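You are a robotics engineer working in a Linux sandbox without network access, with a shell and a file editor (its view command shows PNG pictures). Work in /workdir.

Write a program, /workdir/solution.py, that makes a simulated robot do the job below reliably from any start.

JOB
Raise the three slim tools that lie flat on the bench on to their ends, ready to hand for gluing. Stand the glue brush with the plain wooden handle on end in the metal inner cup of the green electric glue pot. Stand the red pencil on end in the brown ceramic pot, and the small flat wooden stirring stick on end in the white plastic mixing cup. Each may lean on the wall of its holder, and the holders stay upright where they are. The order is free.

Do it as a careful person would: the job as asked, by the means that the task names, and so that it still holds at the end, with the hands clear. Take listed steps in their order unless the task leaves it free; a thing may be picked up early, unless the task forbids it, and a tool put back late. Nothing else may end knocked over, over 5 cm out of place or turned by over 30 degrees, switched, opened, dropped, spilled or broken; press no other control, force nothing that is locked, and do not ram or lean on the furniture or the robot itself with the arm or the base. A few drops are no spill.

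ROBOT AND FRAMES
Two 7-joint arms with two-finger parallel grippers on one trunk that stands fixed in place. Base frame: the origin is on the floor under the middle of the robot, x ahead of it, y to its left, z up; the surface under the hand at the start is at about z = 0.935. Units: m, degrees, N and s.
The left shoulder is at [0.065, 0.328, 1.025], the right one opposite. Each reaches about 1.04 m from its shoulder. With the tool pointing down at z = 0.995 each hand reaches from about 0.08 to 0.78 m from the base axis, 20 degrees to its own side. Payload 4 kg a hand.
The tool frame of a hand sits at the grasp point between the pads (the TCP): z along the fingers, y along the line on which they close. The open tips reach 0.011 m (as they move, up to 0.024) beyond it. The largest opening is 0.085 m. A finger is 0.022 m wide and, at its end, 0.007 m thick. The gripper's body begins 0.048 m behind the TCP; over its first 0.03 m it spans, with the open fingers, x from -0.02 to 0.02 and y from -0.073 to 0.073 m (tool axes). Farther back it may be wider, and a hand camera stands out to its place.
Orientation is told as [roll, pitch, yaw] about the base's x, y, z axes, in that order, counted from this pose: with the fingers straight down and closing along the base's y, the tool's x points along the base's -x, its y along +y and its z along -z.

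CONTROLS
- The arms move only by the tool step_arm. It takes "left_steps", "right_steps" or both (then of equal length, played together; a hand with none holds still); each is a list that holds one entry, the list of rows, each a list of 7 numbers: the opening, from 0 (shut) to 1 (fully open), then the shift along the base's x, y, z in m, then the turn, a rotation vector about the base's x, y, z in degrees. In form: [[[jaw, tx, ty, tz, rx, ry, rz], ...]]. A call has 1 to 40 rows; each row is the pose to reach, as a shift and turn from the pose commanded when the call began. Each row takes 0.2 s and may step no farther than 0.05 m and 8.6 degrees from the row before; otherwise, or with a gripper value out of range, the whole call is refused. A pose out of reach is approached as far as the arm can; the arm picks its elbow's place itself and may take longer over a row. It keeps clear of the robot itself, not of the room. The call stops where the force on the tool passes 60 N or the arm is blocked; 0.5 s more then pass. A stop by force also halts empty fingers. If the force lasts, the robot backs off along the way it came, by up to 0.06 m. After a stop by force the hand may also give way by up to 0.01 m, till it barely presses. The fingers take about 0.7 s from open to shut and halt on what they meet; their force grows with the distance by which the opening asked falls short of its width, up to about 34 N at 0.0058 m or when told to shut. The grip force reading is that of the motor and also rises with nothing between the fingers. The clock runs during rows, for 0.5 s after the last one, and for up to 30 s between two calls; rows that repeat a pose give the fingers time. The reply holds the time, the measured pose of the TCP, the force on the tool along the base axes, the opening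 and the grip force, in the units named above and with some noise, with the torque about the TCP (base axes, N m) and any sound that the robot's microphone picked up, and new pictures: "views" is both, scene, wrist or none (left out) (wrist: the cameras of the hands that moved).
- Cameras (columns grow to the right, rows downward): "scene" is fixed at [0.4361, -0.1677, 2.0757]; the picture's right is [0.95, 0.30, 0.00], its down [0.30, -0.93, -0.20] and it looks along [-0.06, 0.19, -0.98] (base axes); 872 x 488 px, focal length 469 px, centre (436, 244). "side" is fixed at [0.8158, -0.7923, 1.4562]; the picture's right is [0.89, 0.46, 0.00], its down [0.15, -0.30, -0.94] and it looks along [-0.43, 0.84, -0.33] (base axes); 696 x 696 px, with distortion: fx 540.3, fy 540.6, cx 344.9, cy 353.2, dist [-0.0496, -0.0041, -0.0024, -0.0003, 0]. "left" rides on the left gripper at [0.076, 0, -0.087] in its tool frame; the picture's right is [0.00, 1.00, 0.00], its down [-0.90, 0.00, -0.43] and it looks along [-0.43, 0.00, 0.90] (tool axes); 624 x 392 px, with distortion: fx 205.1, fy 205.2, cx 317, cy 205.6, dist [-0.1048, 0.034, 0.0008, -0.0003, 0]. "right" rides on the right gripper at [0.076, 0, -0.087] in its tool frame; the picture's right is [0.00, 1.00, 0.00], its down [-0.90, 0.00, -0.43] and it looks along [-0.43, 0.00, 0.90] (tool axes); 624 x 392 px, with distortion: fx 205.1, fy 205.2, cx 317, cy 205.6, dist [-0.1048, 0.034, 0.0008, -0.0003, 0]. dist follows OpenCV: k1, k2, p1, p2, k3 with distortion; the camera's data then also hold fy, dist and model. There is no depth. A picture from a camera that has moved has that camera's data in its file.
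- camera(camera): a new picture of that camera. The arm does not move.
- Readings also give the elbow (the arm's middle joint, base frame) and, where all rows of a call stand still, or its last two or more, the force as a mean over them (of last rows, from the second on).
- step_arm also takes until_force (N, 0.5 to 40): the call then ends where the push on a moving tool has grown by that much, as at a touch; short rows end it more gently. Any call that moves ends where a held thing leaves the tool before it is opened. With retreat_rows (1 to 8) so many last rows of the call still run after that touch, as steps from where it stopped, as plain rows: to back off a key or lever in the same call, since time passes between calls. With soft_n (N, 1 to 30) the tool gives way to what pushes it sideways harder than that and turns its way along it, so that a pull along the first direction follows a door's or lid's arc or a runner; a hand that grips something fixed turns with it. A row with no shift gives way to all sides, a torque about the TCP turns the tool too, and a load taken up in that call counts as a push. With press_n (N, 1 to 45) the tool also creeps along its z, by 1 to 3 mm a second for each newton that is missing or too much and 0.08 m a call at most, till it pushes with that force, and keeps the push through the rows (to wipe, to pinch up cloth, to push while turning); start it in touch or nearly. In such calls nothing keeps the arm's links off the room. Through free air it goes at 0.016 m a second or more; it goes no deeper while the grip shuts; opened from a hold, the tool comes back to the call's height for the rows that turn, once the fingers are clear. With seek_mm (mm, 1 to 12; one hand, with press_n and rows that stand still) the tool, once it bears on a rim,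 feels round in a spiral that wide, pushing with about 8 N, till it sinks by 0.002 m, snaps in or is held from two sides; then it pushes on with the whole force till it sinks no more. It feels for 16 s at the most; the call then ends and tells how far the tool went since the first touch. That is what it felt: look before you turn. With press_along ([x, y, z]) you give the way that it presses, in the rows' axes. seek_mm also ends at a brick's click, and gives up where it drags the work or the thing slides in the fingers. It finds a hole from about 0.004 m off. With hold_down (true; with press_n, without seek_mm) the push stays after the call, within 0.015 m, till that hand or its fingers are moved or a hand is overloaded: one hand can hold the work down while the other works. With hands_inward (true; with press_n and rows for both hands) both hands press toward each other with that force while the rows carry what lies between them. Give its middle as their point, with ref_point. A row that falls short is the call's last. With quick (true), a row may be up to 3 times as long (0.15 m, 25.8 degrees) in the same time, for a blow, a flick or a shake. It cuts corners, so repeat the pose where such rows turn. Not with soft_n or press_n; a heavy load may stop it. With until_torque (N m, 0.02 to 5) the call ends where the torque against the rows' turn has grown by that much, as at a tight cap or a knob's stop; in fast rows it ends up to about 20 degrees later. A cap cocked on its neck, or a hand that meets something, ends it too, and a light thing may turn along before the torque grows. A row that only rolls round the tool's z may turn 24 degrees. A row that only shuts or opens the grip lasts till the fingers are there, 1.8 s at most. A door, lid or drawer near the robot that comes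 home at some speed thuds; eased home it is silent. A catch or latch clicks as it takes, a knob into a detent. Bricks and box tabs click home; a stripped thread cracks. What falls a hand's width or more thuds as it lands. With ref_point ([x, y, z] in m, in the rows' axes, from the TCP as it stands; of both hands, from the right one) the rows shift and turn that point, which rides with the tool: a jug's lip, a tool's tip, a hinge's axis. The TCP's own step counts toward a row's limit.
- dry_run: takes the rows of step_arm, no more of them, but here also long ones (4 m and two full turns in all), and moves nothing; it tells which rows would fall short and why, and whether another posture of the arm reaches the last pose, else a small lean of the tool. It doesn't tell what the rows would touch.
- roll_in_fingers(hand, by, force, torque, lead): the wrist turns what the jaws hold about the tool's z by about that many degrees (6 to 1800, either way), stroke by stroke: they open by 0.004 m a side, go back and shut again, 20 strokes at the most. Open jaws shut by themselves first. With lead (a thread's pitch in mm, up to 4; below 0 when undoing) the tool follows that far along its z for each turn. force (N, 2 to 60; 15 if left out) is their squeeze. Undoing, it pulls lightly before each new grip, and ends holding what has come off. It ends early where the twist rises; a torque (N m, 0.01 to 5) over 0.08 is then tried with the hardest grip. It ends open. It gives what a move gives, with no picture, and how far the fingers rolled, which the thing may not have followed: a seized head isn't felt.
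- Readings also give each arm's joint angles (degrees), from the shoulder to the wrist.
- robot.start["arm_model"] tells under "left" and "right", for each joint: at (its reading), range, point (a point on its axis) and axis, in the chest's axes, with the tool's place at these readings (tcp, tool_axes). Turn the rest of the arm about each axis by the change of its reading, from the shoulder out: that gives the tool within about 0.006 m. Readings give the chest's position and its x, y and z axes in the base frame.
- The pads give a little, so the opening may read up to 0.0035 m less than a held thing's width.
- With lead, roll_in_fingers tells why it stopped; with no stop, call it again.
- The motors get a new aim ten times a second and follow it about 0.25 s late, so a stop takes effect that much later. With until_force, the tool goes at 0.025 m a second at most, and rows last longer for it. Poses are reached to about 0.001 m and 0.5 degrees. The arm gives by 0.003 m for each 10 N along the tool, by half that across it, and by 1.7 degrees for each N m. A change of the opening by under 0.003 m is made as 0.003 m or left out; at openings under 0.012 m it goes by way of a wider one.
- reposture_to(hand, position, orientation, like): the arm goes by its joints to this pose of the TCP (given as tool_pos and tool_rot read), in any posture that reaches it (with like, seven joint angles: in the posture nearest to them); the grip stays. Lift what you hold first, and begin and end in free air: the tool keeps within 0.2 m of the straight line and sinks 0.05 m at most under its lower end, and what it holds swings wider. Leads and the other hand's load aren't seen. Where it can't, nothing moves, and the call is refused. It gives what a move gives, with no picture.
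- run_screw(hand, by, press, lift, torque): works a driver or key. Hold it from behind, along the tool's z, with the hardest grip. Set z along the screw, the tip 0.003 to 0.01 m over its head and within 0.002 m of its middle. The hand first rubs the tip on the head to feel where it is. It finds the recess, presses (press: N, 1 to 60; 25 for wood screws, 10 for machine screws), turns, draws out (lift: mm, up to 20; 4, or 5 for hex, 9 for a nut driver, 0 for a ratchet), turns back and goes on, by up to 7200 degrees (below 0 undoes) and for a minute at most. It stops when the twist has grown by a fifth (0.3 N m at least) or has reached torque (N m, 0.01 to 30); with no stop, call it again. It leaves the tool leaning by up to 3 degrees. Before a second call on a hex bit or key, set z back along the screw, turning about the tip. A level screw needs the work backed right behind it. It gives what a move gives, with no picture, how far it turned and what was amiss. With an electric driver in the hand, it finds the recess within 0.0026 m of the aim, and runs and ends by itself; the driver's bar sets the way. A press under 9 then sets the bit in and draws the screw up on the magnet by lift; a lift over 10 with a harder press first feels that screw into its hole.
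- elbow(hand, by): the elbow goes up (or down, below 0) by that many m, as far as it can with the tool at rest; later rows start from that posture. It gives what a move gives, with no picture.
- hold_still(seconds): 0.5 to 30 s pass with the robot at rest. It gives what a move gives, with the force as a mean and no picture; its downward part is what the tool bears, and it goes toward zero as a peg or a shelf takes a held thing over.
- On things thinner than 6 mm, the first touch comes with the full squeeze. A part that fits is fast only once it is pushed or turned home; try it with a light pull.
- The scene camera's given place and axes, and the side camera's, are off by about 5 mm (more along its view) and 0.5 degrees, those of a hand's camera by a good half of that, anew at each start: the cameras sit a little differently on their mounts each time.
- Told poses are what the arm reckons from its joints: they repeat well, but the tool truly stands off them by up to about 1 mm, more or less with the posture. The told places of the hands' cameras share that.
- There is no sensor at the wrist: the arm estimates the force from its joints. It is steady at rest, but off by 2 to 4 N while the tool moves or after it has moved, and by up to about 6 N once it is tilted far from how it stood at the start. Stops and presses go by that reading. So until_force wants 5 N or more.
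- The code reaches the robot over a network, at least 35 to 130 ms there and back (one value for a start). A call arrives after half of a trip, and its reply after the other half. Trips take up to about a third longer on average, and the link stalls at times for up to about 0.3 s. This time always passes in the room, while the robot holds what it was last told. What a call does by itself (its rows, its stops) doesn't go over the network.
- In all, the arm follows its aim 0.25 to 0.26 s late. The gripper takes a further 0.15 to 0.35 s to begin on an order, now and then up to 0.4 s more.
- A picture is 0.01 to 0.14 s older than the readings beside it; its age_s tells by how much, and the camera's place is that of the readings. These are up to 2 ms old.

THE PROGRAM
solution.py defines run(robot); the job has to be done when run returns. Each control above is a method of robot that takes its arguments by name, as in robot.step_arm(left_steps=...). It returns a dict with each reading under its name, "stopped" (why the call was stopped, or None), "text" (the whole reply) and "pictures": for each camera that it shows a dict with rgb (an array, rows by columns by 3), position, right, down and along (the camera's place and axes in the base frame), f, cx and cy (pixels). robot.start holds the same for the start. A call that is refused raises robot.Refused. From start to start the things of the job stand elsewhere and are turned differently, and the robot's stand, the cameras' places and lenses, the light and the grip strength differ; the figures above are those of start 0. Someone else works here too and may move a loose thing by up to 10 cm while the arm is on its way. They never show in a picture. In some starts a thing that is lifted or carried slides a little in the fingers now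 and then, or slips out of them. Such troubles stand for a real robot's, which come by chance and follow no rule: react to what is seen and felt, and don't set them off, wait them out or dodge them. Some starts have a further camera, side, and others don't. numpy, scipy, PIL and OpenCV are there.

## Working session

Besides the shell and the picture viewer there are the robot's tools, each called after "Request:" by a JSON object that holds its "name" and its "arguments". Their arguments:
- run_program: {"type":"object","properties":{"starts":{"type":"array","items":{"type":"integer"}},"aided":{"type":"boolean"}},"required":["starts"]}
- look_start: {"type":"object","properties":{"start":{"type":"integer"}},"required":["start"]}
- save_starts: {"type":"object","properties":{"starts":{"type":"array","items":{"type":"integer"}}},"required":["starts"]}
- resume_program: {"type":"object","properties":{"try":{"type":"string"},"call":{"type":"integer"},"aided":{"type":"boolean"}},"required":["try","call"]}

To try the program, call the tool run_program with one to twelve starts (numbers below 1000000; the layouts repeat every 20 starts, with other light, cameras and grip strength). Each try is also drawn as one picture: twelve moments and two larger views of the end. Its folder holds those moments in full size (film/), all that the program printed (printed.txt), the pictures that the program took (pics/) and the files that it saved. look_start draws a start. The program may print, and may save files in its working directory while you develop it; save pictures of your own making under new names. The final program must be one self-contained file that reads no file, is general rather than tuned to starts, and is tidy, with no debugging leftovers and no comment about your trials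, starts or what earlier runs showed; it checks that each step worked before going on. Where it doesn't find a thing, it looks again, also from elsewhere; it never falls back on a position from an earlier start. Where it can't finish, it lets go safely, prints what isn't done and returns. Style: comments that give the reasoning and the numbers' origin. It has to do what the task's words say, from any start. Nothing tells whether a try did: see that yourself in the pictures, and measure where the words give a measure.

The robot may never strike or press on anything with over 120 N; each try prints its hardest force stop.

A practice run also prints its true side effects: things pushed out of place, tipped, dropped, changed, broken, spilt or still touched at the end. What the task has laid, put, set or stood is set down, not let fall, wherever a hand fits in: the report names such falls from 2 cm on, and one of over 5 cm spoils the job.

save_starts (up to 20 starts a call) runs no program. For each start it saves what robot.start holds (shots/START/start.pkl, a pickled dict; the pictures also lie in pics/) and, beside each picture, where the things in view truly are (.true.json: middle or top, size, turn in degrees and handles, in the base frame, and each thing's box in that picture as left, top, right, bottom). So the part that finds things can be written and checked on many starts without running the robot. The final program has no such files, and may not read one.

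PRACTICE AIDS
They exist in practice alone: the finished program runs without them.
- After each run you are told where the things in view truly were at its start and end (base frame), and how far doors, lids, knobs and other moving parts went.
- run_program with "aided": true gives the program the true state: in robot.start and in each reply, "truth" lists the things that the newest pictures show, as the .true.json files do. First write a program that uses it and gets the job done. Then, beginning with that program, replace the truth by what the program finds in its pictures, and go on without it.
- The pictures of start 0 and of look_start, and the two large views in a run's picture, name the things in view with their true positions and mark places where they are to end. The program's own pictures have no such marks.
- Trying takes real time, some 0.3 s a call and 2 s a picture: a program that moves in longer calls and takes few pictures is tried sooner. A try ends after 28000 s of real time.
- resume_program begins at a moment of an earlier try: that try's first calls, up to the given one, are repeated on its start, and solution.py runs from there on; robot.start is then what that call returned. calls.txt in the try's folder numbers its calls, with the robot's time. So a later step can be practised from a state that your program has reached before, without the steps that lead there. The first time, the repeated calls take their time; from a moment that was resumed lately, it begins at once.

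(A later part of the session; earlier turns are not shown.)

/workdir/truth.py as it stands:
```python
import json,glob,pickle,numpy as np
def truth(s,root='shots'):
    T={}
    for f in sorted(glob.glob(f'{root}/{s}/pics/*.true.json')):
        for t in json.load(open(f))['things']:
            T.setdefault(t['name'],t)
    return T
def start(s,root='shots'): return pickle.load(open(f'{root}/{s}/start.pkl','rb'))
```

View /workdir/pics/m0.png

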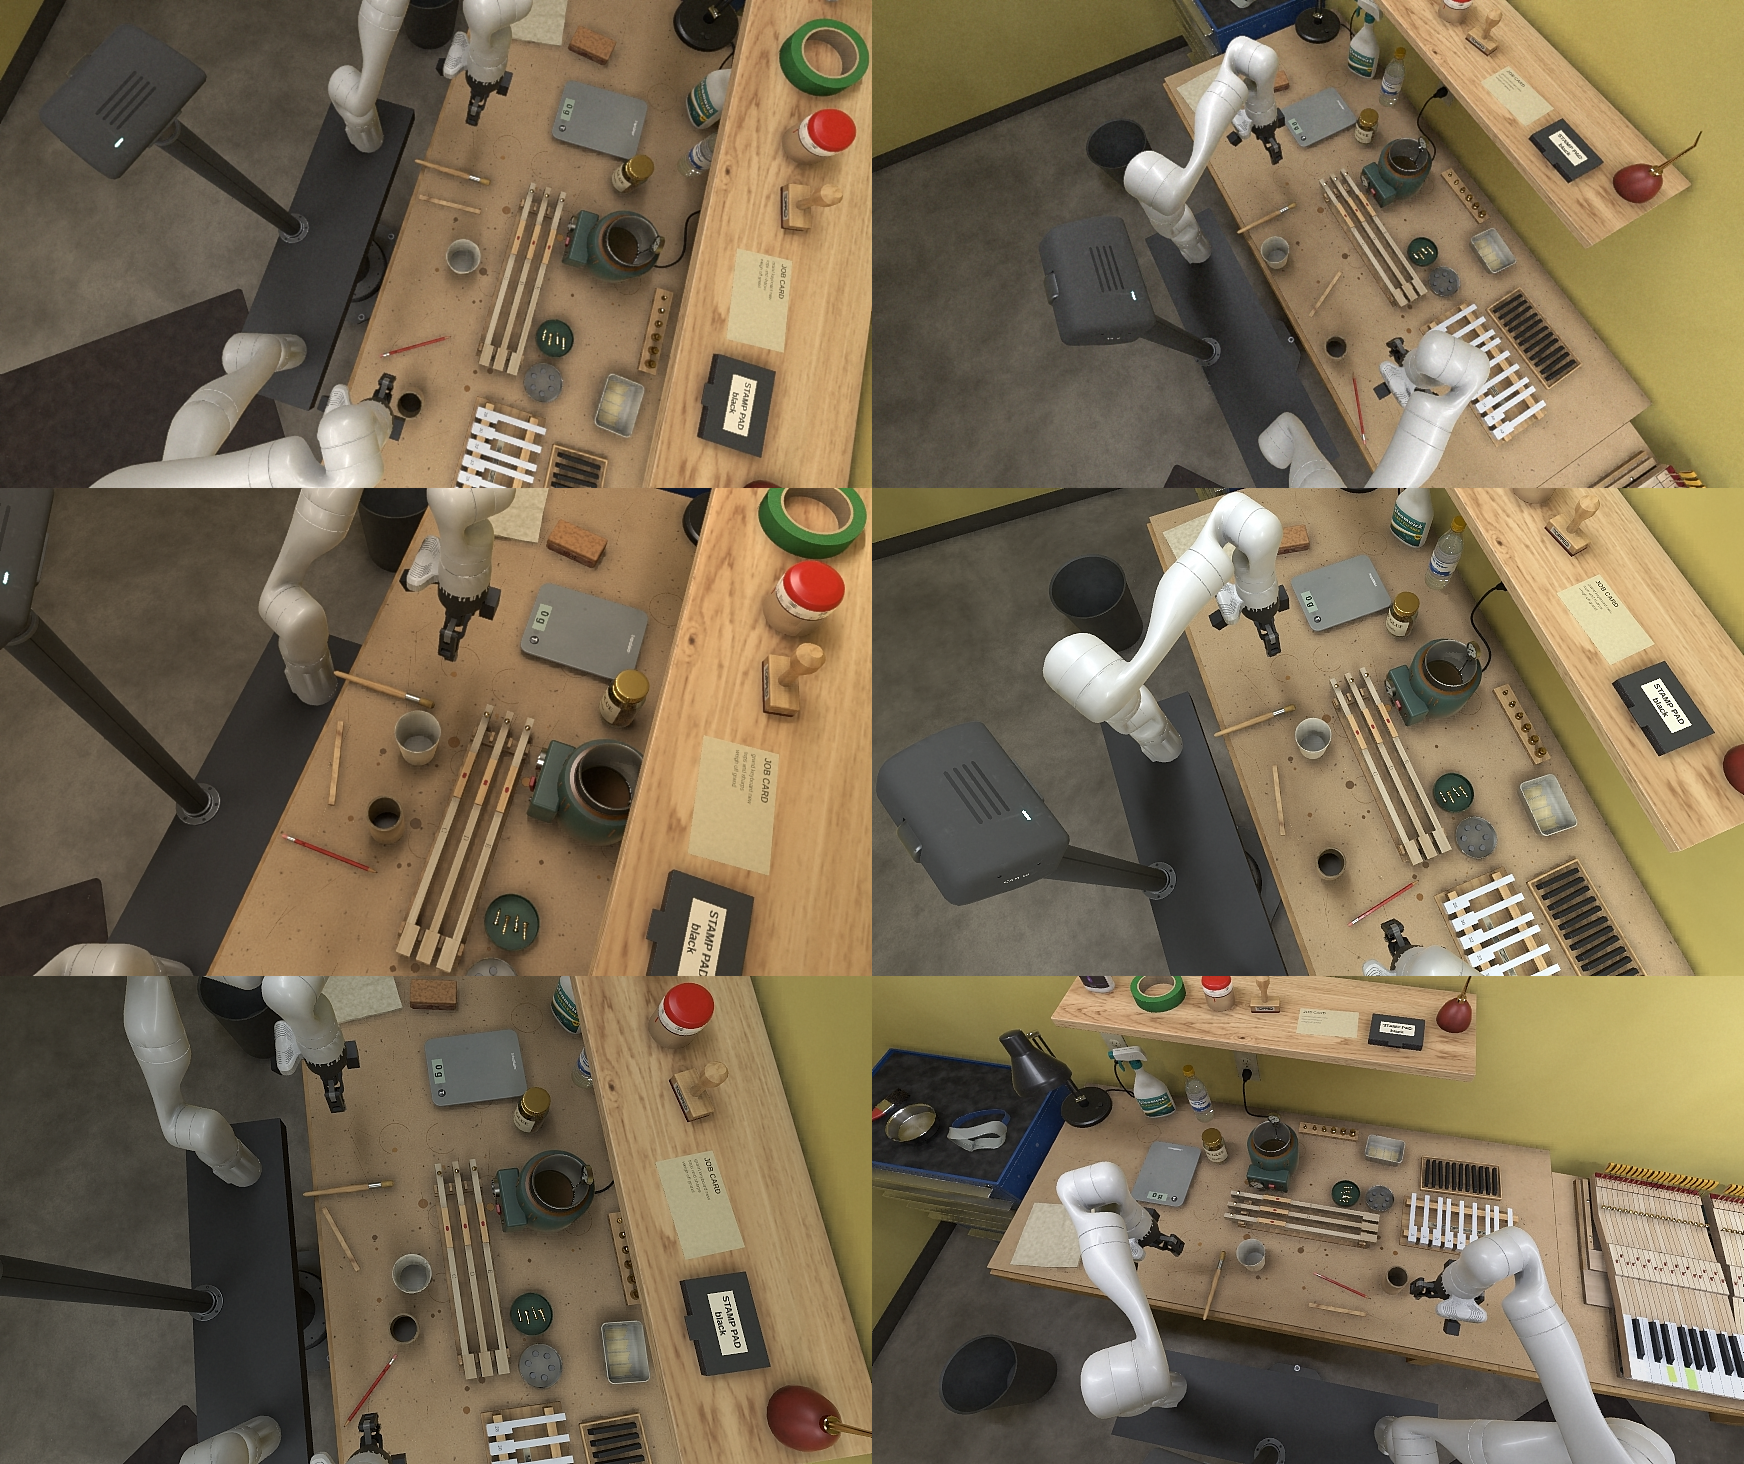

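View /workdir/pics/m1.png

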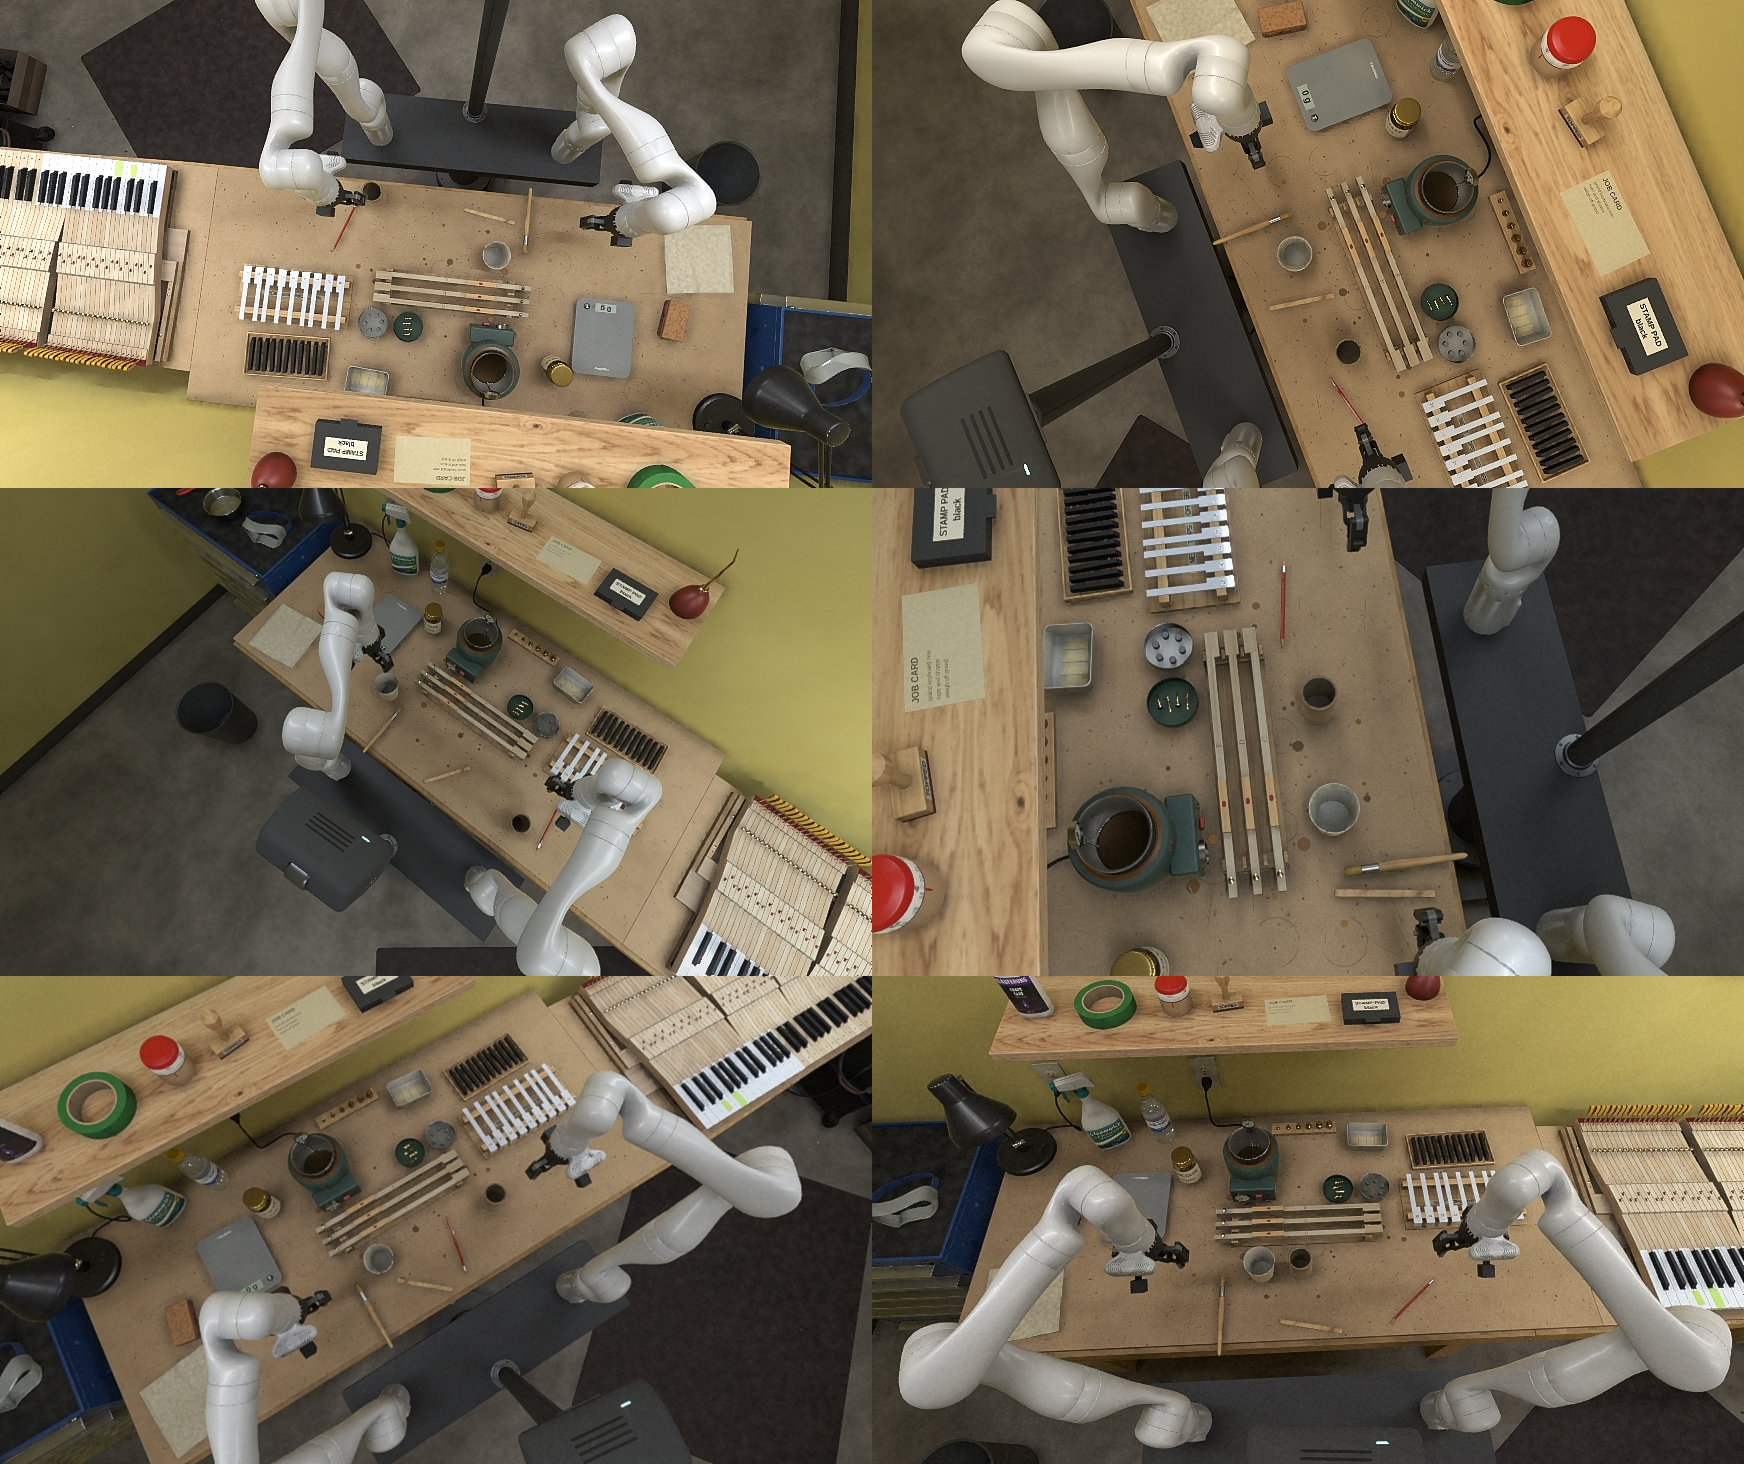

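```bash
cd /workdir; python3 -c "
import cv2,numpy as np,json
out=[]
for cam in ['scene','side']:
  row=[]
  for s in [0,2,3,9]:
    im=cv2.imread(f'shots/{s}/pics/000_{cam}.png')
    b=[t for t in json.load(open(f'shots/{s}/pics/000_{cam}.true.json'))['things'] if t['name']=='glue pot liner']
    if not b or 'box' not in b[0]: row.append(np.zeros((440,440,3),np.uint8)); continue
    b=b[0]['box'];cx,cy=(b[0]+b[2])//2,(b[1]+b[3])//2
    row.append(cv2.resize(cv2.getRectSubPix(im,(150,150),(cx,cy+10)),(440,440),interpolation=cv2.INTER_CUBIC))
  out.append(np.hstack(row))
cv2.imwrite('pics/a.png',np.vstack(out))
"
```

```text
(no output)
```

View /workdir/pics/a.png

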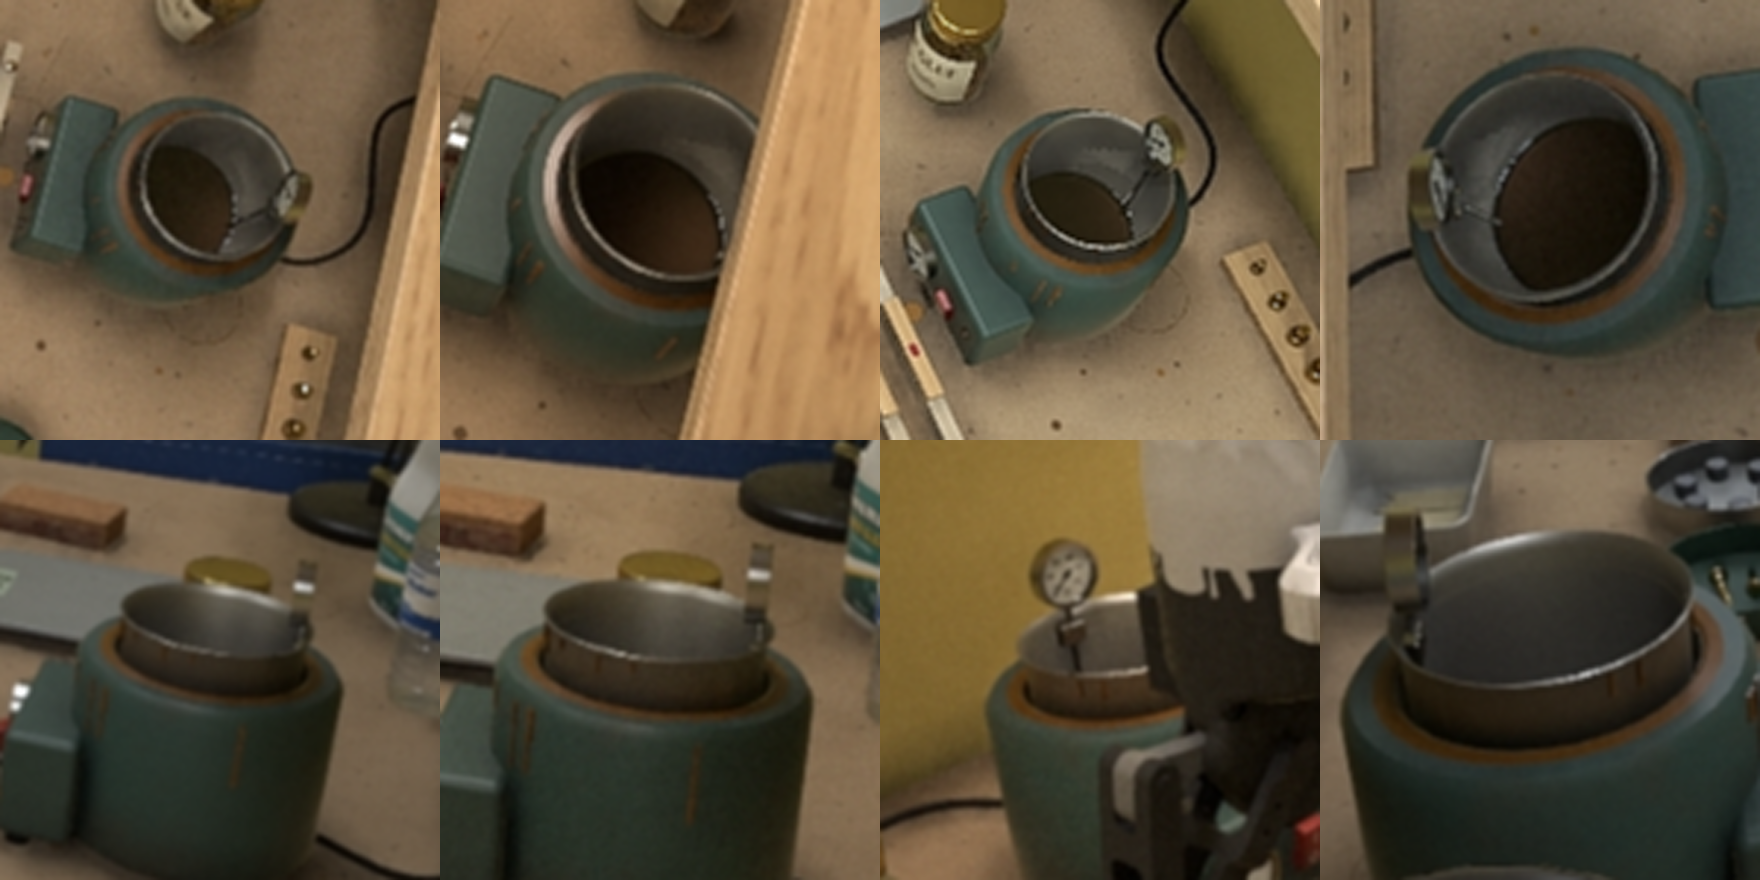

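```bash
mkdir -p /workdir/dev; cd /workdir; cat > dev/base0.py <<'E'
import numpy as np, cv2, pickle, time
from scipy.spatial.transform import Rotation as Rot
R0=np.diag([-1.,1,-1])
def rpy2R(r): return Rot.from_euler('xyz',r,degrees=True).as_matrix()@R0
def R2rpy(R): return Rot.from_matrix(R@R0).as_euler('xyz',degrees=True)
def rv(v): return Rot.from_rotvec(v,degrees=True).as_matrix()
class H:
    def __init__(s,robot): s.r=robot; s.last=robot.start; s.jaw={'left':1.,'right':1.}; s.log=[]
    def pose(s,h): return np.array(s.last[h+'_tool_pos']),rpy2R(s.last[h+'_tool_rot'])
    def rows(s,h,wps,jaw,v=.04,w=7):
        p0,Ra=s.pose(h); p,R=p0,Ra; rows=[]
        for q,Q in wps:
            q=np.array(q,float); d=Rot.from_matrix(Q@R.T).as_rotvec(degrees=True)
            n=max(1,int(np.ceil(max(np.linalg.norm(q-p)/v,np.linalg.norm(d)/w))))
            for i in range(1,n+1):
                rows.append([jaw,*(p+(q-p)*i/n-p0),*Rot.from_matrix(rv(d*i/n)@R@Ra.T).as_rotvec(degrees=True)])
            p,R=q,Q
        return [[float(x) for x in r] for r in rows]
    def go(s,h,wps,jaw=None,views='none',v=.04,w=7,hold=0,**k):
        if jaw is not None: s.jaw[h]=jaw
        rows=s.rows(h,wps,s.jaw[h],v,w); rows+= [rows[-1]]*hold
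        s.last=s.r.step_arm(**{h+'_steps':[rows]},views=views,**k)
        L=s.last
        print(h,'t',L['clock'],L['stopped'],L[h+'_tool_pos'],L[h+'_tool_rot'],'F',L[h+'_ft_force'],'op',L[h+'_opening'],L[h+'_gripper_force'],'q',L[h+'_joint angles'])
        return L
E
cat dev/base0.py > solution.py; cat >> solution.py <<'E'
def run(robot):
    h=H(robot)
    print([k for k in robot.start]); print([m for m in dir(robot) if not m.startswith('_')])
    r=robot.dry_run(left_steps=[[[1,0.1,0,0,0,0,0],[1,0.9,0,0,0,0,0]]]); print(r)
    r=robot.dry_run(left_steps=[[[1,0,0,0,0,0,90],[1,0,0,0,0,0,180]]]); print(r)
    r=robot.dry_run(left_steps=[[[1,0,0,0,0,0,-90],[1,0,0,0,0,0,-180]]]); print(r)
    # look at glue pot
    r=h.go('left',[([.55,.2,1.25],rpy2R([0,0,0]))],views='wrist'); print(r['text'])
    h.go('left',[([.66,.15,1.22],rpy2R([0,0,0]))],views='wrist')
    h.go('left',[([.62,.15,1.2],rpy2R([0,-30,0]))],views='wrist')
    # look at the right gripper from the left
    h.go('left',[([.40,.0,1.22],rpy2R([0,0,0])),([.40,-.02,1.22],rpy2R([0,-64,-90]))],views='wrist')
    h.go('right',[([.40,-.2,1.1],rpy2R([0,0,0]))],jaw=.35,views='both')
    r=robot.camera(camera='left'); print(r.keys(), r['text'])
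    h.go('right',[([.40,-.2,1.1],rpy2R([0,0,90]))],jaw=.35,views='none')
    r=robot.camera(camera='left')
    h.go('right',[([.40,-.2,1.1],rpy2R([0,0,90]))],jaw=0.0,views='wrist',hold=4)
    r=robot.camera(camera='left')
E
```

```text
(no output)
```

Request:
{"name": "run_program", "arguments": {"starts": [0], "aided": true}}

```text
start 0: the program ran to its end; ended at 13 s after 13 calls; force stops 0; side effects: none; picture: runs/002_start0/film.png
truly, at the start (base frame, m): glue brush middle [0.35, 0.233, 0.943], turned -90.0 degrees; glue pot liner middle [0.775, 0.15, 1.056], turned -90.0 degrees; stirring stick middle [0.369, 0.15, 0.938], turned -177.0 degrees; mixing cup middle [0.439, 0.02, 0.978], turned -39.0 degrees; pencil middle [0.393, -0.207, 0.939], turned 33.0 degrees; brush jar middle [0.423, -0.325, 0.977], turned 175.0 degrees; kitchen scale tare button middle [0.584, 0.425, 0.954], slid to -0.0 (shut 0.0, open 0.002); white keytop middle [0.65, -0.335, 0.956], turned -90.0 degrees; white keytop middle [0.65, -0.37, 0.956], turned -90.0 degrees; white keytop middle [0.65, -0.3, 0.956], turned -90.0 degrees; white keytop middle [0.65, -0.405, 0.956], turned -90.0 degrees; white keytop middle [0.65, -0.44, 0.956], turned -90.0 degrees; white keytop middle [0.65, -0.475, 0.956], turned -90.0 degrees; keytop rack middle [0.647, -0.44, 0.95], turned -90.0 degrees; white keytop middle [0.65, -0.51, 0.956], turned -90.0 degrees; white keytop middle [0.65, -0.545, 0.956], turned -90.0 degrees
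truly, at the end (base frame, m): glue brush middle [0.35, 0.233, 0.943], turned -90.0 degrees; glue pot liner middle [0.775, 0.15, 1.056], turned -90.0 degrees; stirring stick middle [0.369, 0.15, 0.938], turned -177.0 degrees; mixing cup middle [0.439, 0.02, 0.978], turned -39.0 degrees; pencil middle [0.393, -0.207, 0.939], turned 33.0 degrees; brush jar middle [0.423, -0.325, 0.977], turned 175.0 degrees; loose bare key middle [0.555, 0.027, 0.973], turned -90.0 degrees; loose bare key middle [0.588, 0.027, 0.973], turned -90.0 degrees; loose bare key middle [0.621, 0.027, 0.973], turned -90.0 degrees; glue pot switch middle [0.664, 0.133, 0.982], turned to -14.0 degrees (shut -14.0, open 14.0); key cradle middle [0.588, 0.015, 0.951], turned -90.0 degrees; white keytop middle [0.65, -0.3, 0.956], turned -90.0 degrees; white keytop middle [0.65, -0.335, 0.956], turned -90.0 degrees; key lead middle [0.677, -0.187, 0.944], turned -90.0 degrees; white keytop middle [0.65, -0.37, 0.956], turned -90.0 degrees; key lead middle [0.682, -0.212, 0.944], turned -90.0 degrees
truly, parts that move: kitchen scale tare button slides from 0 (shut) to 2 (open) mm: -0 at the start, -0 to -0 on the way, -0 at the end; glue pot switch turns from -14 (shut) to 14 (open) degrees: -14 at the start, -14 to -14 on the way, -14 at the end
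 0.157, 0.022], 'yaw': -90.0, 'tilt': 0, 'foot_top_z': [0.945, 0.967]}, {'name': 'keytop rack', 'centre': [0.647, -0.44, 0.95], 'size': [0.34, 0.165, 0.03], 'yaw': -90.0, 'tilt': 0, 'foot_top_z': [0.935, 0.965]}, {'name': 'white keytop', 'centre': [0.65, -0.51, 0.956], 'size': [0.023, 0.157, 0.022], 'yaw': -90.0, 'tilt': 0, 'foot_top_z': [0.945, 0.967]}, {'name': 'white keytop', 'centre': [0.65, -0.545, 0.956], 'size': [0.023, 0.157, 0.022], 'yaw': -90.0, 'tilt': 0, 'foot_top_z': [0.945, 0.967]}], 'pictures': {}}
left t 2.8 None [0.5234, 0.2192, 1.2317] [-0.3, -0.2, 0.0] F [-0.2, 0.1, -1.7] op 0.0853 0.1 q [175.6, -30.1, 138.9, 36.4, 21.8, 117.8, 158.1]
clock: 2.8
left_tool_pos: [0.5234, 0.2192, 1.2317]
left_tool_rot: [-0.3, -0.2, 0.0]
left_ft_force: [-0.2, 0.1, -1.7]
left_ft_torque: [-0.15, -0.04, 0.03]
left_opening: 0.0853
left_gripper_force: 0.1
left_joint angles: [175.6, -30.1, 138.9, 36.4, 21.8, 117.8, 158.1]
left_elbow: [0.2681, 0.33, 1.3911]
left hand out of reach, approached as far as the arm can: row 7 (row 7: joint 1, 6 at its end (1 is at the shoulder); short by 0.038 m and 0.0 degrees)
right_tool_pos: [0.3734, -0.3353, 1.1292]
right_tool_rot: [0.0, 0.0, 0.0]
right_ft_force: [0.3, 0.6, -0.4]
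right_ft_torque: [-0.1, 0.1, -0.03]
right_opening: 0.0853
right_gripper_force: 0.1
right_joint angles: [104.6, -28.0, 69.9, 92.8, 26.4, 96.7, 146.2]
right_elbow: [0.1181, -0.5141, 1.399]
left joints allow a turn about the tool's z of: [20.0, -330.0]
chest position: [-0.0, -0.0002, 1.0245]
chest axes: [[1.0, 0.0, 0.0], [0.0, 1.0, 0.0], [0.0, 0.0, 1.0]]
left t 3.5 None [0.5313, 0.216, 1.2285] [-0.1, -0.7, -0.1] F [-0.6, 0.8, -0.5] op 0.0853 0.2 q [175.7, -31.5, 136.0, 35.5, 24.5, 117.8, 157.1]
left t 5.1 None [0.6196, 0.1495, 1.2002] [-0.2, -29.9, 0.3] F [-2.0, 0.0, 0.6] op 0.0853 0.0 q [166.5, -26.0, 117.9, 65.0, 42.9, 78.5, 138.4]
left t 6.8 None [0.5178, 0.0828, 1.2086] [-0.8, -16.2, 0.1] F [0.9, 0.0, 1.2] op 0.0853 0.1 q [175.2, -34.0, 97.5, 56.5, 51.1, 103.9, 125.1]
right t 8.7 None [0.4, -0.1997, 1.1004] [-0.1, -0.1, -0.2] F [-0.2, 2.1, -0.9] op 0.0299 0.1 q [137.4, -23.3, 91.5, 90.6, 23.5, 88.9, 133.6]
dict_keys(['stopped', 'text', 'taken', 'truth', 'pictures']) taken
right t 11.7 None [0.3992, -0.2001, 1.0988] [-0.2, -0.1, 80.1] F [-2.1, 2.5, -0.6] op 0.0299 0.1 q [153.9, -57.0, 55.9, 90.8, 51.7, 117.4, 175.2]
right t 13.0 None [0.3977, -0.1995, 1.0988] [-0.1, -0.2, 80.5] F [-2.3, 2.1, -1.1] op 0.0 27.7 q [154.0, -57.0, 55.8, 91.0, 51.6, 117.3, 175.4]
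```

```bash
cd /workdir; ls runs/002_start0 runs/002_start0/pics; cat runs/002_start0/calls.txt; python3 - <<'E'
import re
t=open('runs/002_start0/printed.txt').read().split('\n')
for l in t[:5]: print(re.sub(r"'truth': \[.*\]","",l)[:1800]); print()
E
```

```text
runs/002_start0:
calls.txt
film
film.png
pics
printed.txt
solution.py

runs/002_start0/pics:
000_left.json
000_left.png
000_right.json
000_right.png
000_scene.json
000_scene.png
000_side.json
000_side.png
004_left.json
004_left.png
005_left.json
005_left.png
006_left.json
006_left.png
008_left.json
008_left.png
009_right.json
009_right.png
009_scene.json
009_scene.png
010_left.json
010_left.png
012_left.json
012_left.png
013_right.json
013_right.png
014_left.json
014_left.png
1 0.1 s dry_run
2 0.1 s dry_run
3 0.2 s dry_run
4 2.8 s step_arm
5 3.5 s step_arm
6 5.1 s step_arm
7 6.8 s step_arm
8 8.7 s step_arm
9 8.8 s camera
10 11.7 s step_arm
11 11.8 s camera
12 13.0 s step_arm
13 13.1 s camera
['stopped', 'text', 'clock', 'left_tool_pos', 'left_tool_rot', 'left_ft_force', 'left_ft_torque', 'left_opening', 'left_gripper_force', 'left_joint angles', 'left_elbow', 'right_tool_pos', 'right_tool_rot', 'right_ft_force', 'right_ft_torque', 'right_opening', 'right_gripper_force', 'right_joint angles', 'right_elbow', 'chest position', 'chest axes', 'truth', 'pictures', 'arm_model']

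['Refused', 'start']

{'stopped': None, 'text': 'left hand would fall short: row 2 (row 2: joint 6, 7 at its end (1 is at the shoulder); short by 0.61 m and 0.0 degrees; no clear posture reaches the last pose from here)', 'left hand would fall short': 'row 2 (row 2: joint 6, 7 at its end (1 is at the shoulder); short by 0.61 m and 0.0 degrees; no clear posture reaches the last pose from here)', , 'pictures': {}}

{'stopped': None, 'text': 'every row is in reach', 'every row is in reach': '', , 'pictures': {}}

{'stopped': None, 'text': 'left hand would fall short: row 1, 2 (row 1: joint 6, 7 at its end (1 is at the shoulder); short by 0.001 m and 30.0 degrees; another posture of the arm reaches the last pose)', 'left hand would fall short': 'row 1, 2 (row 1: joint 6, 7 at its end (1 is at the shoulder); short by 0.001 m and 30.0 degrees; another posture of the arm reaches the last pose)', , 'pictures': {}}
```

View /workdir/runs/002_start0/film.png

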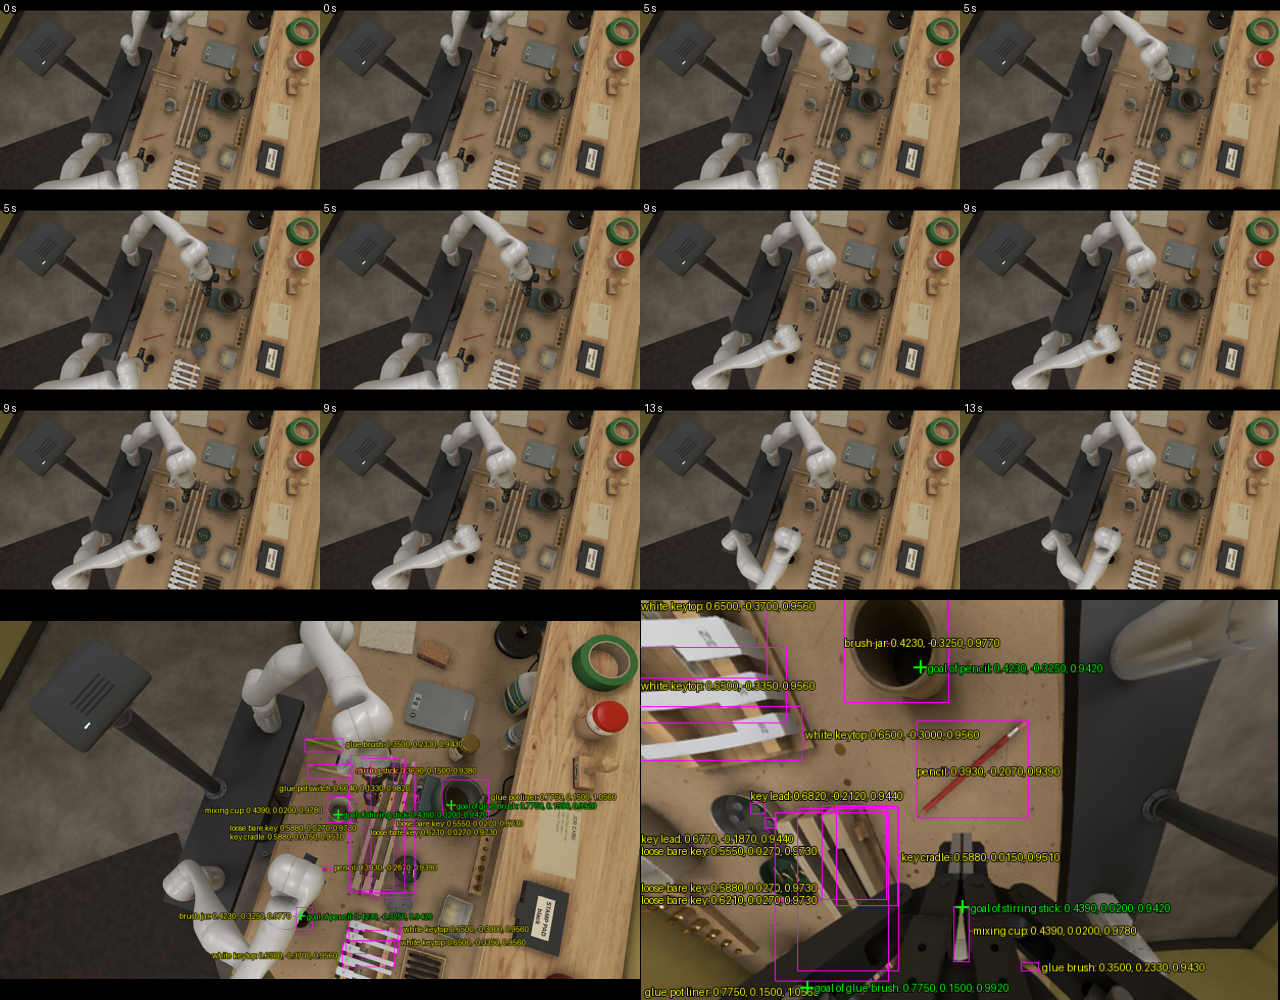

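```bash
cd /workdir; cat > dev/mont.py <<'E'
import cv2,sys,numpy as np
def mont(files,out,cols=2,scale=1.0,label=True):
    ims=[cv2.imread(f) if isinstance(f,str) else f for f in files]
    H=max(i.shape[0] for i in ims);W=max(i.shape[1] for i in ims)
    o=[]
    for f,i in zip(files,ims):
        c=np.zeros((H,W,3),np.uint8);c[:i.shape[0],:i.shape[1]]=i
        if scale!=1: c=cv2.resize(c,None,fx=scale,fy=scale,interpolation=cv2.INTER_AREA if scale<1 else cv2.INTER_CUBIC)
        if label and isinstance(f,str): cv2.putText(c,f.split('/')[-1][:-4],(4,14),0,.45,(0,255,255),1)
        o.append(c)
    while len(o)%cols:o.append(o[0]*0)
    cv2.imwrite(out,np.vstack([np.hstack(o[i:i+cols]) for i in range(0,len(o),cols)]))
if __name__=='__main__':
    mont(sys.argv[3:],'/workdir/pics/a.png',int(sys.argv[1]),float(sys.argv[2]))
E
P=runs/002_start0/pics; python3 dev/mont.py 2 1 $P/006_left.png $P/009_right.png $P/013_right.png $P/014_left.png
```

```text
(no output)
```

View /workdir/pics/a.png

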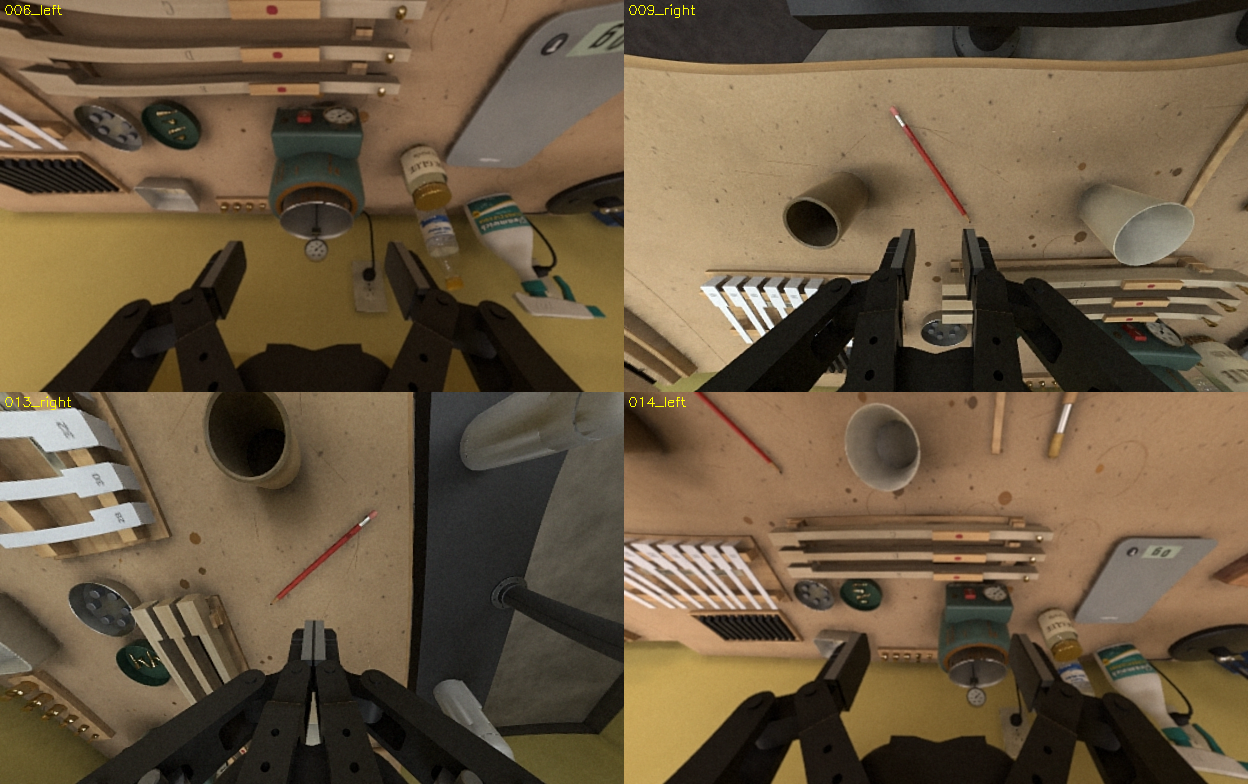

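```bash
cd /workdir; cat > dev/cam.py <<'E'
import numpy as np, cv2, json
def project(c,P):
    P=np.asarray(P,float)-np.array(c['position'])
    z=P@np.array(c['along']); x=P@np.array(c['right'])/z; y=P@np.array(c['down'])/z
    if c.get('dist') is not None:
        k1,k2,p1,p2,k3=c['dist']; r=x*x+y*y; g=1+r*(k1+r*(k2+r*k3))
        x,y=x*g+2*p1*x*y+p2*(r+2*x*x),y*g+p1*(r+2*y*y)+2*p2*x*y
    return np.stack([c['cx']+c['f']*x,c['cy']+c.get('fy',c['f'])*y],-1)
def loadpic(f):
    c=json.load(open(f[:-4]+'.json')); c['rgb']=cv2.imread(f)[...,::-1].copy(); return c
E
python3 - <<'E'
import sys; sys.path.insert(0,'dev')
from truth import *; from cam import *; from base0 import *
# find side views that look along tool y or x of a hand, and resample them on to the tool's planes
res=[]
for s in range(20):
    S=start(s); c=S['pictures']['side']
    for h in ['left','right']:
        p=np.array(S[h+'_tool_pos'])+[0,0,.1]; d=p-c['position']; n=np.linalg.norm(d); u=project(c,p)
        if 50<u[0]<650 and 50<u[1]<650: res.append((s,h,n,*(d/n)))
for ax in (4,3):
    print(sorted([(round(abs(r[ax]),2),r[0],r[1],round(r[2],2)) for r in res],reverse=True)[:6])
tiles=[]
for ax in (4,3):
  for r in sorted(res,key=lambda r:-abs(r[ax])+.25*r[2])[:2]:
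    S=start(r[0]); c=S['pictures']['side']; p=np.array(S[r[1]+'_tool_pos']); R=rpy2R(S[r[1]+'_tool_rot'])
    a,z=np.meshgrid(np.arange(-.13,.13,.0006),np.arange(-.40,.04,.0006))
    P=p+a[...,None]*R[:,0 if ax==4 else 1]+z[...,None]*R[:,2]
    u=project(c,P).astype(np.float32); im=cv2.remap(c['rgb'],u[...,0],u[...,1],cv2.INTER_CUBIC)[...,::-1]
    im=(255*(im/255)**.6).astype(np.uint8)
    for g in np.arange(-.1,.11,.05): x=int((g+.13)/.0006); cv2.line(im,(x,0),(x,999),(0,255,0),1); cv2.putText(im,f'{g:.2f}',(x,12),0,.4,(0,0,255))
    for g in np.arange(-.35,.01,.05): y=int((g+.40)/.0006); cv2.line(im,(0,y),(999,y),(0,255,0),1); cv2.putText(im,f'{g:.2f}',(0,y),0,.4,(0,0,255))
    tiles.append(im)
cv2.imwrite('pics/a.png',np.hstack(tiles))
for s in range(20):
    S=start(s); print(s,S['left_joint angles'],S['right_joint angles'],S['pictures']['side']['position'])
E
```

```text
[(np.float64(0.98), 7, 'left', np.float64(1.58)), (np.float64(0.97), 17, 'left', np.float64(1.32)), (np.float64(0.97), 10, 'left', np.float64(1.21)), (np.float64(0.96), 5, 'right', np.float64(1.21)), (np.float64(0.95), 18, 'right', np.float64(1.19)), (np.float64(0.95), 16, 'right', np.float64(1.54))]
[(np.float64(0.7), 3, 'left', np.float64(0.62)), (np.float64(0.65), 0, 'right', np.float64(0.68)), (np.float64(0.63), 15, 'right', np.float64(0.61)), (np.float64(0.63), 14, 'right', np.float64(0.61)), (np.float64(0.63), 13, 'right', np.float64(0.63)), (np.float64(0.61), 6, 'right', np.float64(0.68))]
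0 [113.2, -37.9, 63.3, 92.8, 34.4, 103.8, 133.5] [104.6, -28.0, 69.9, 92.8, 26.4, 96.7, 146.2] [ 0.8158 -0.7923  1.4562]
1 [-108.9, -20.6, -77.4, 89.8, -20.2, 94.5, -149.3] [104.5, -28.0, 69.7, 92.8, 26.5, 96.8, 146.3] [-0.0588  1.1171  1.3985]
2 [-63.9, 34.7, -109.8, 89.8, 33.1, 101.3, 137.5] [-70.3, 25.3, -101.7, 89.9, 24.7, 95.1, 149.8] [ 0.7214 -0.785   1.4552]
3 [-108.2, -19.2, -78.9, 89.8, -18.8, 93.7, -151.3] [104.6, -28.0, 69.9, 92.9, 26.4, 96.7, 146.2] [-0.0569  0.6954  1.4821]
4 [-70.0, 25.7, -102.1, 89.8, 25.1, 95.3, 149.4] [104.6, -28.0, 69.9, 92.9, 26.4, 96.7, 146.2] [ 0.6183 -0.807   1.4901]
5 [-109.2, -20.7, -77.7, 89.8, -20.2, 94.7, -149.4] [104.6, -28.0, 69.9, 92.8, 26.4, 96.7, 146.2] [0.624  0.8227 1.4667]
6 [-108.4, -19.7, -78.3, 89.9, -19.4, 93.9, -150.5] [80.7, -7.4, 74.2, 92.9, 7.1, 89.1, 173.2] [ 0.7839 -0.8325  1.4389]
7 [-70.1, 25.7, -102.0, 89.8, 25.2, 95.3, 149.2] [104.5, -28.0, 69.8, 92.8, 26.3, 96.8, 146.2] [ 0.5561 -1.216   1.4899]
8 [-108.3, -19.6, -78.3, 89.8, -19.3, 93.9, -150.5] [80.8, -7.4, 74.2, 92.9, 7.1, 89.1, 173.2] [0.0264 0.7459 1.5249]
9 [113.2, -37.8, 63.3, 92.8, 34.4, 103.8, 133.5] [104.6, -28.0, 69.9, 92.9, 26.4, 96.7, 146.2] [0.7154 0.7818 1.48  ]
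10 [104.3, -27.6, 70.1, 92.8, 26.1, 96.5, 146.7] [104.3, -27.7, 70.1, 92.9, 26.1, 96.5, 146.7] [ 0.6015 -0.839   1.3818]
11 [109.1, -33.3, 66.5, 92.8, 30.8, 100.3, 139.4] [104.3, -27.7, 70.1, 92.9, 26.1, 96.5, 146.7] [ 0.6965 -0.7867  1.4914]
12 [113.2, -37.8, 63.3, 92.9, 34.4, 103.8, 133.5] [104.8, -28.2, 69.8, 92.8, 26.5, 96.8, 146.3] [ 0.805  -0.8211  1.5484]
13 [106.0, -29.7, 68.9, 92.8, 27.8, 97.7, 144.2] [-107.8, -18.0, -80.0, 89.9, -17.8, 93.3, -152.7] [ 0.7752 -0.7351  1.5129]
14 [-69.4, 27.0, -103.2, 89.8, 26.4, 96.1, 147.5] [80.7, -7.4, 74.2, 92.9, 7.1, 89.1, 173.2] [ 0.7592 -0.7831  1.3874]
15 [-108.6, -19.8, -78.5, 90.0, -19.2, 93.9, -150.6] [104.3, -27.7, 70.1, 92.9, 26.1, 96.5, 146.7] [ 0.7636 -0.7757  1.4081]
16 [-108.5, -19.7, -78.4, 89.8, -19.4, 93.9, -150.5] [80.7, -7.4, 74.2, 92.9, 7.1, 89.1, 173.2] [0.045  1.1241 1.5933]
17 [103.6, -27.1, 70.5, 92.8, 25.5, 96.0, 147.6] [80.7, -7.4, 74.2, 92.9, 7.1, 89.1, 173.2] [ 0.6586 -0.9443  1.3591]
18 [113.1, -37.8, 63.3, 92.8, 34.3, 103.8, 133.5] [104.6, -28.0, 69.9, 92.9, 26.4, 96.7, 146.2] [0.6394 0.7893 1.5131]
19 [-109.0, -20.6, -77.6, 89.9, -20.2, 94.5, -149.3] [104.6, -28.1, 69.8, 92.8, 26.4, 96.7, 146.2] [ 0.7497 -0.8409  1.5387]
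```

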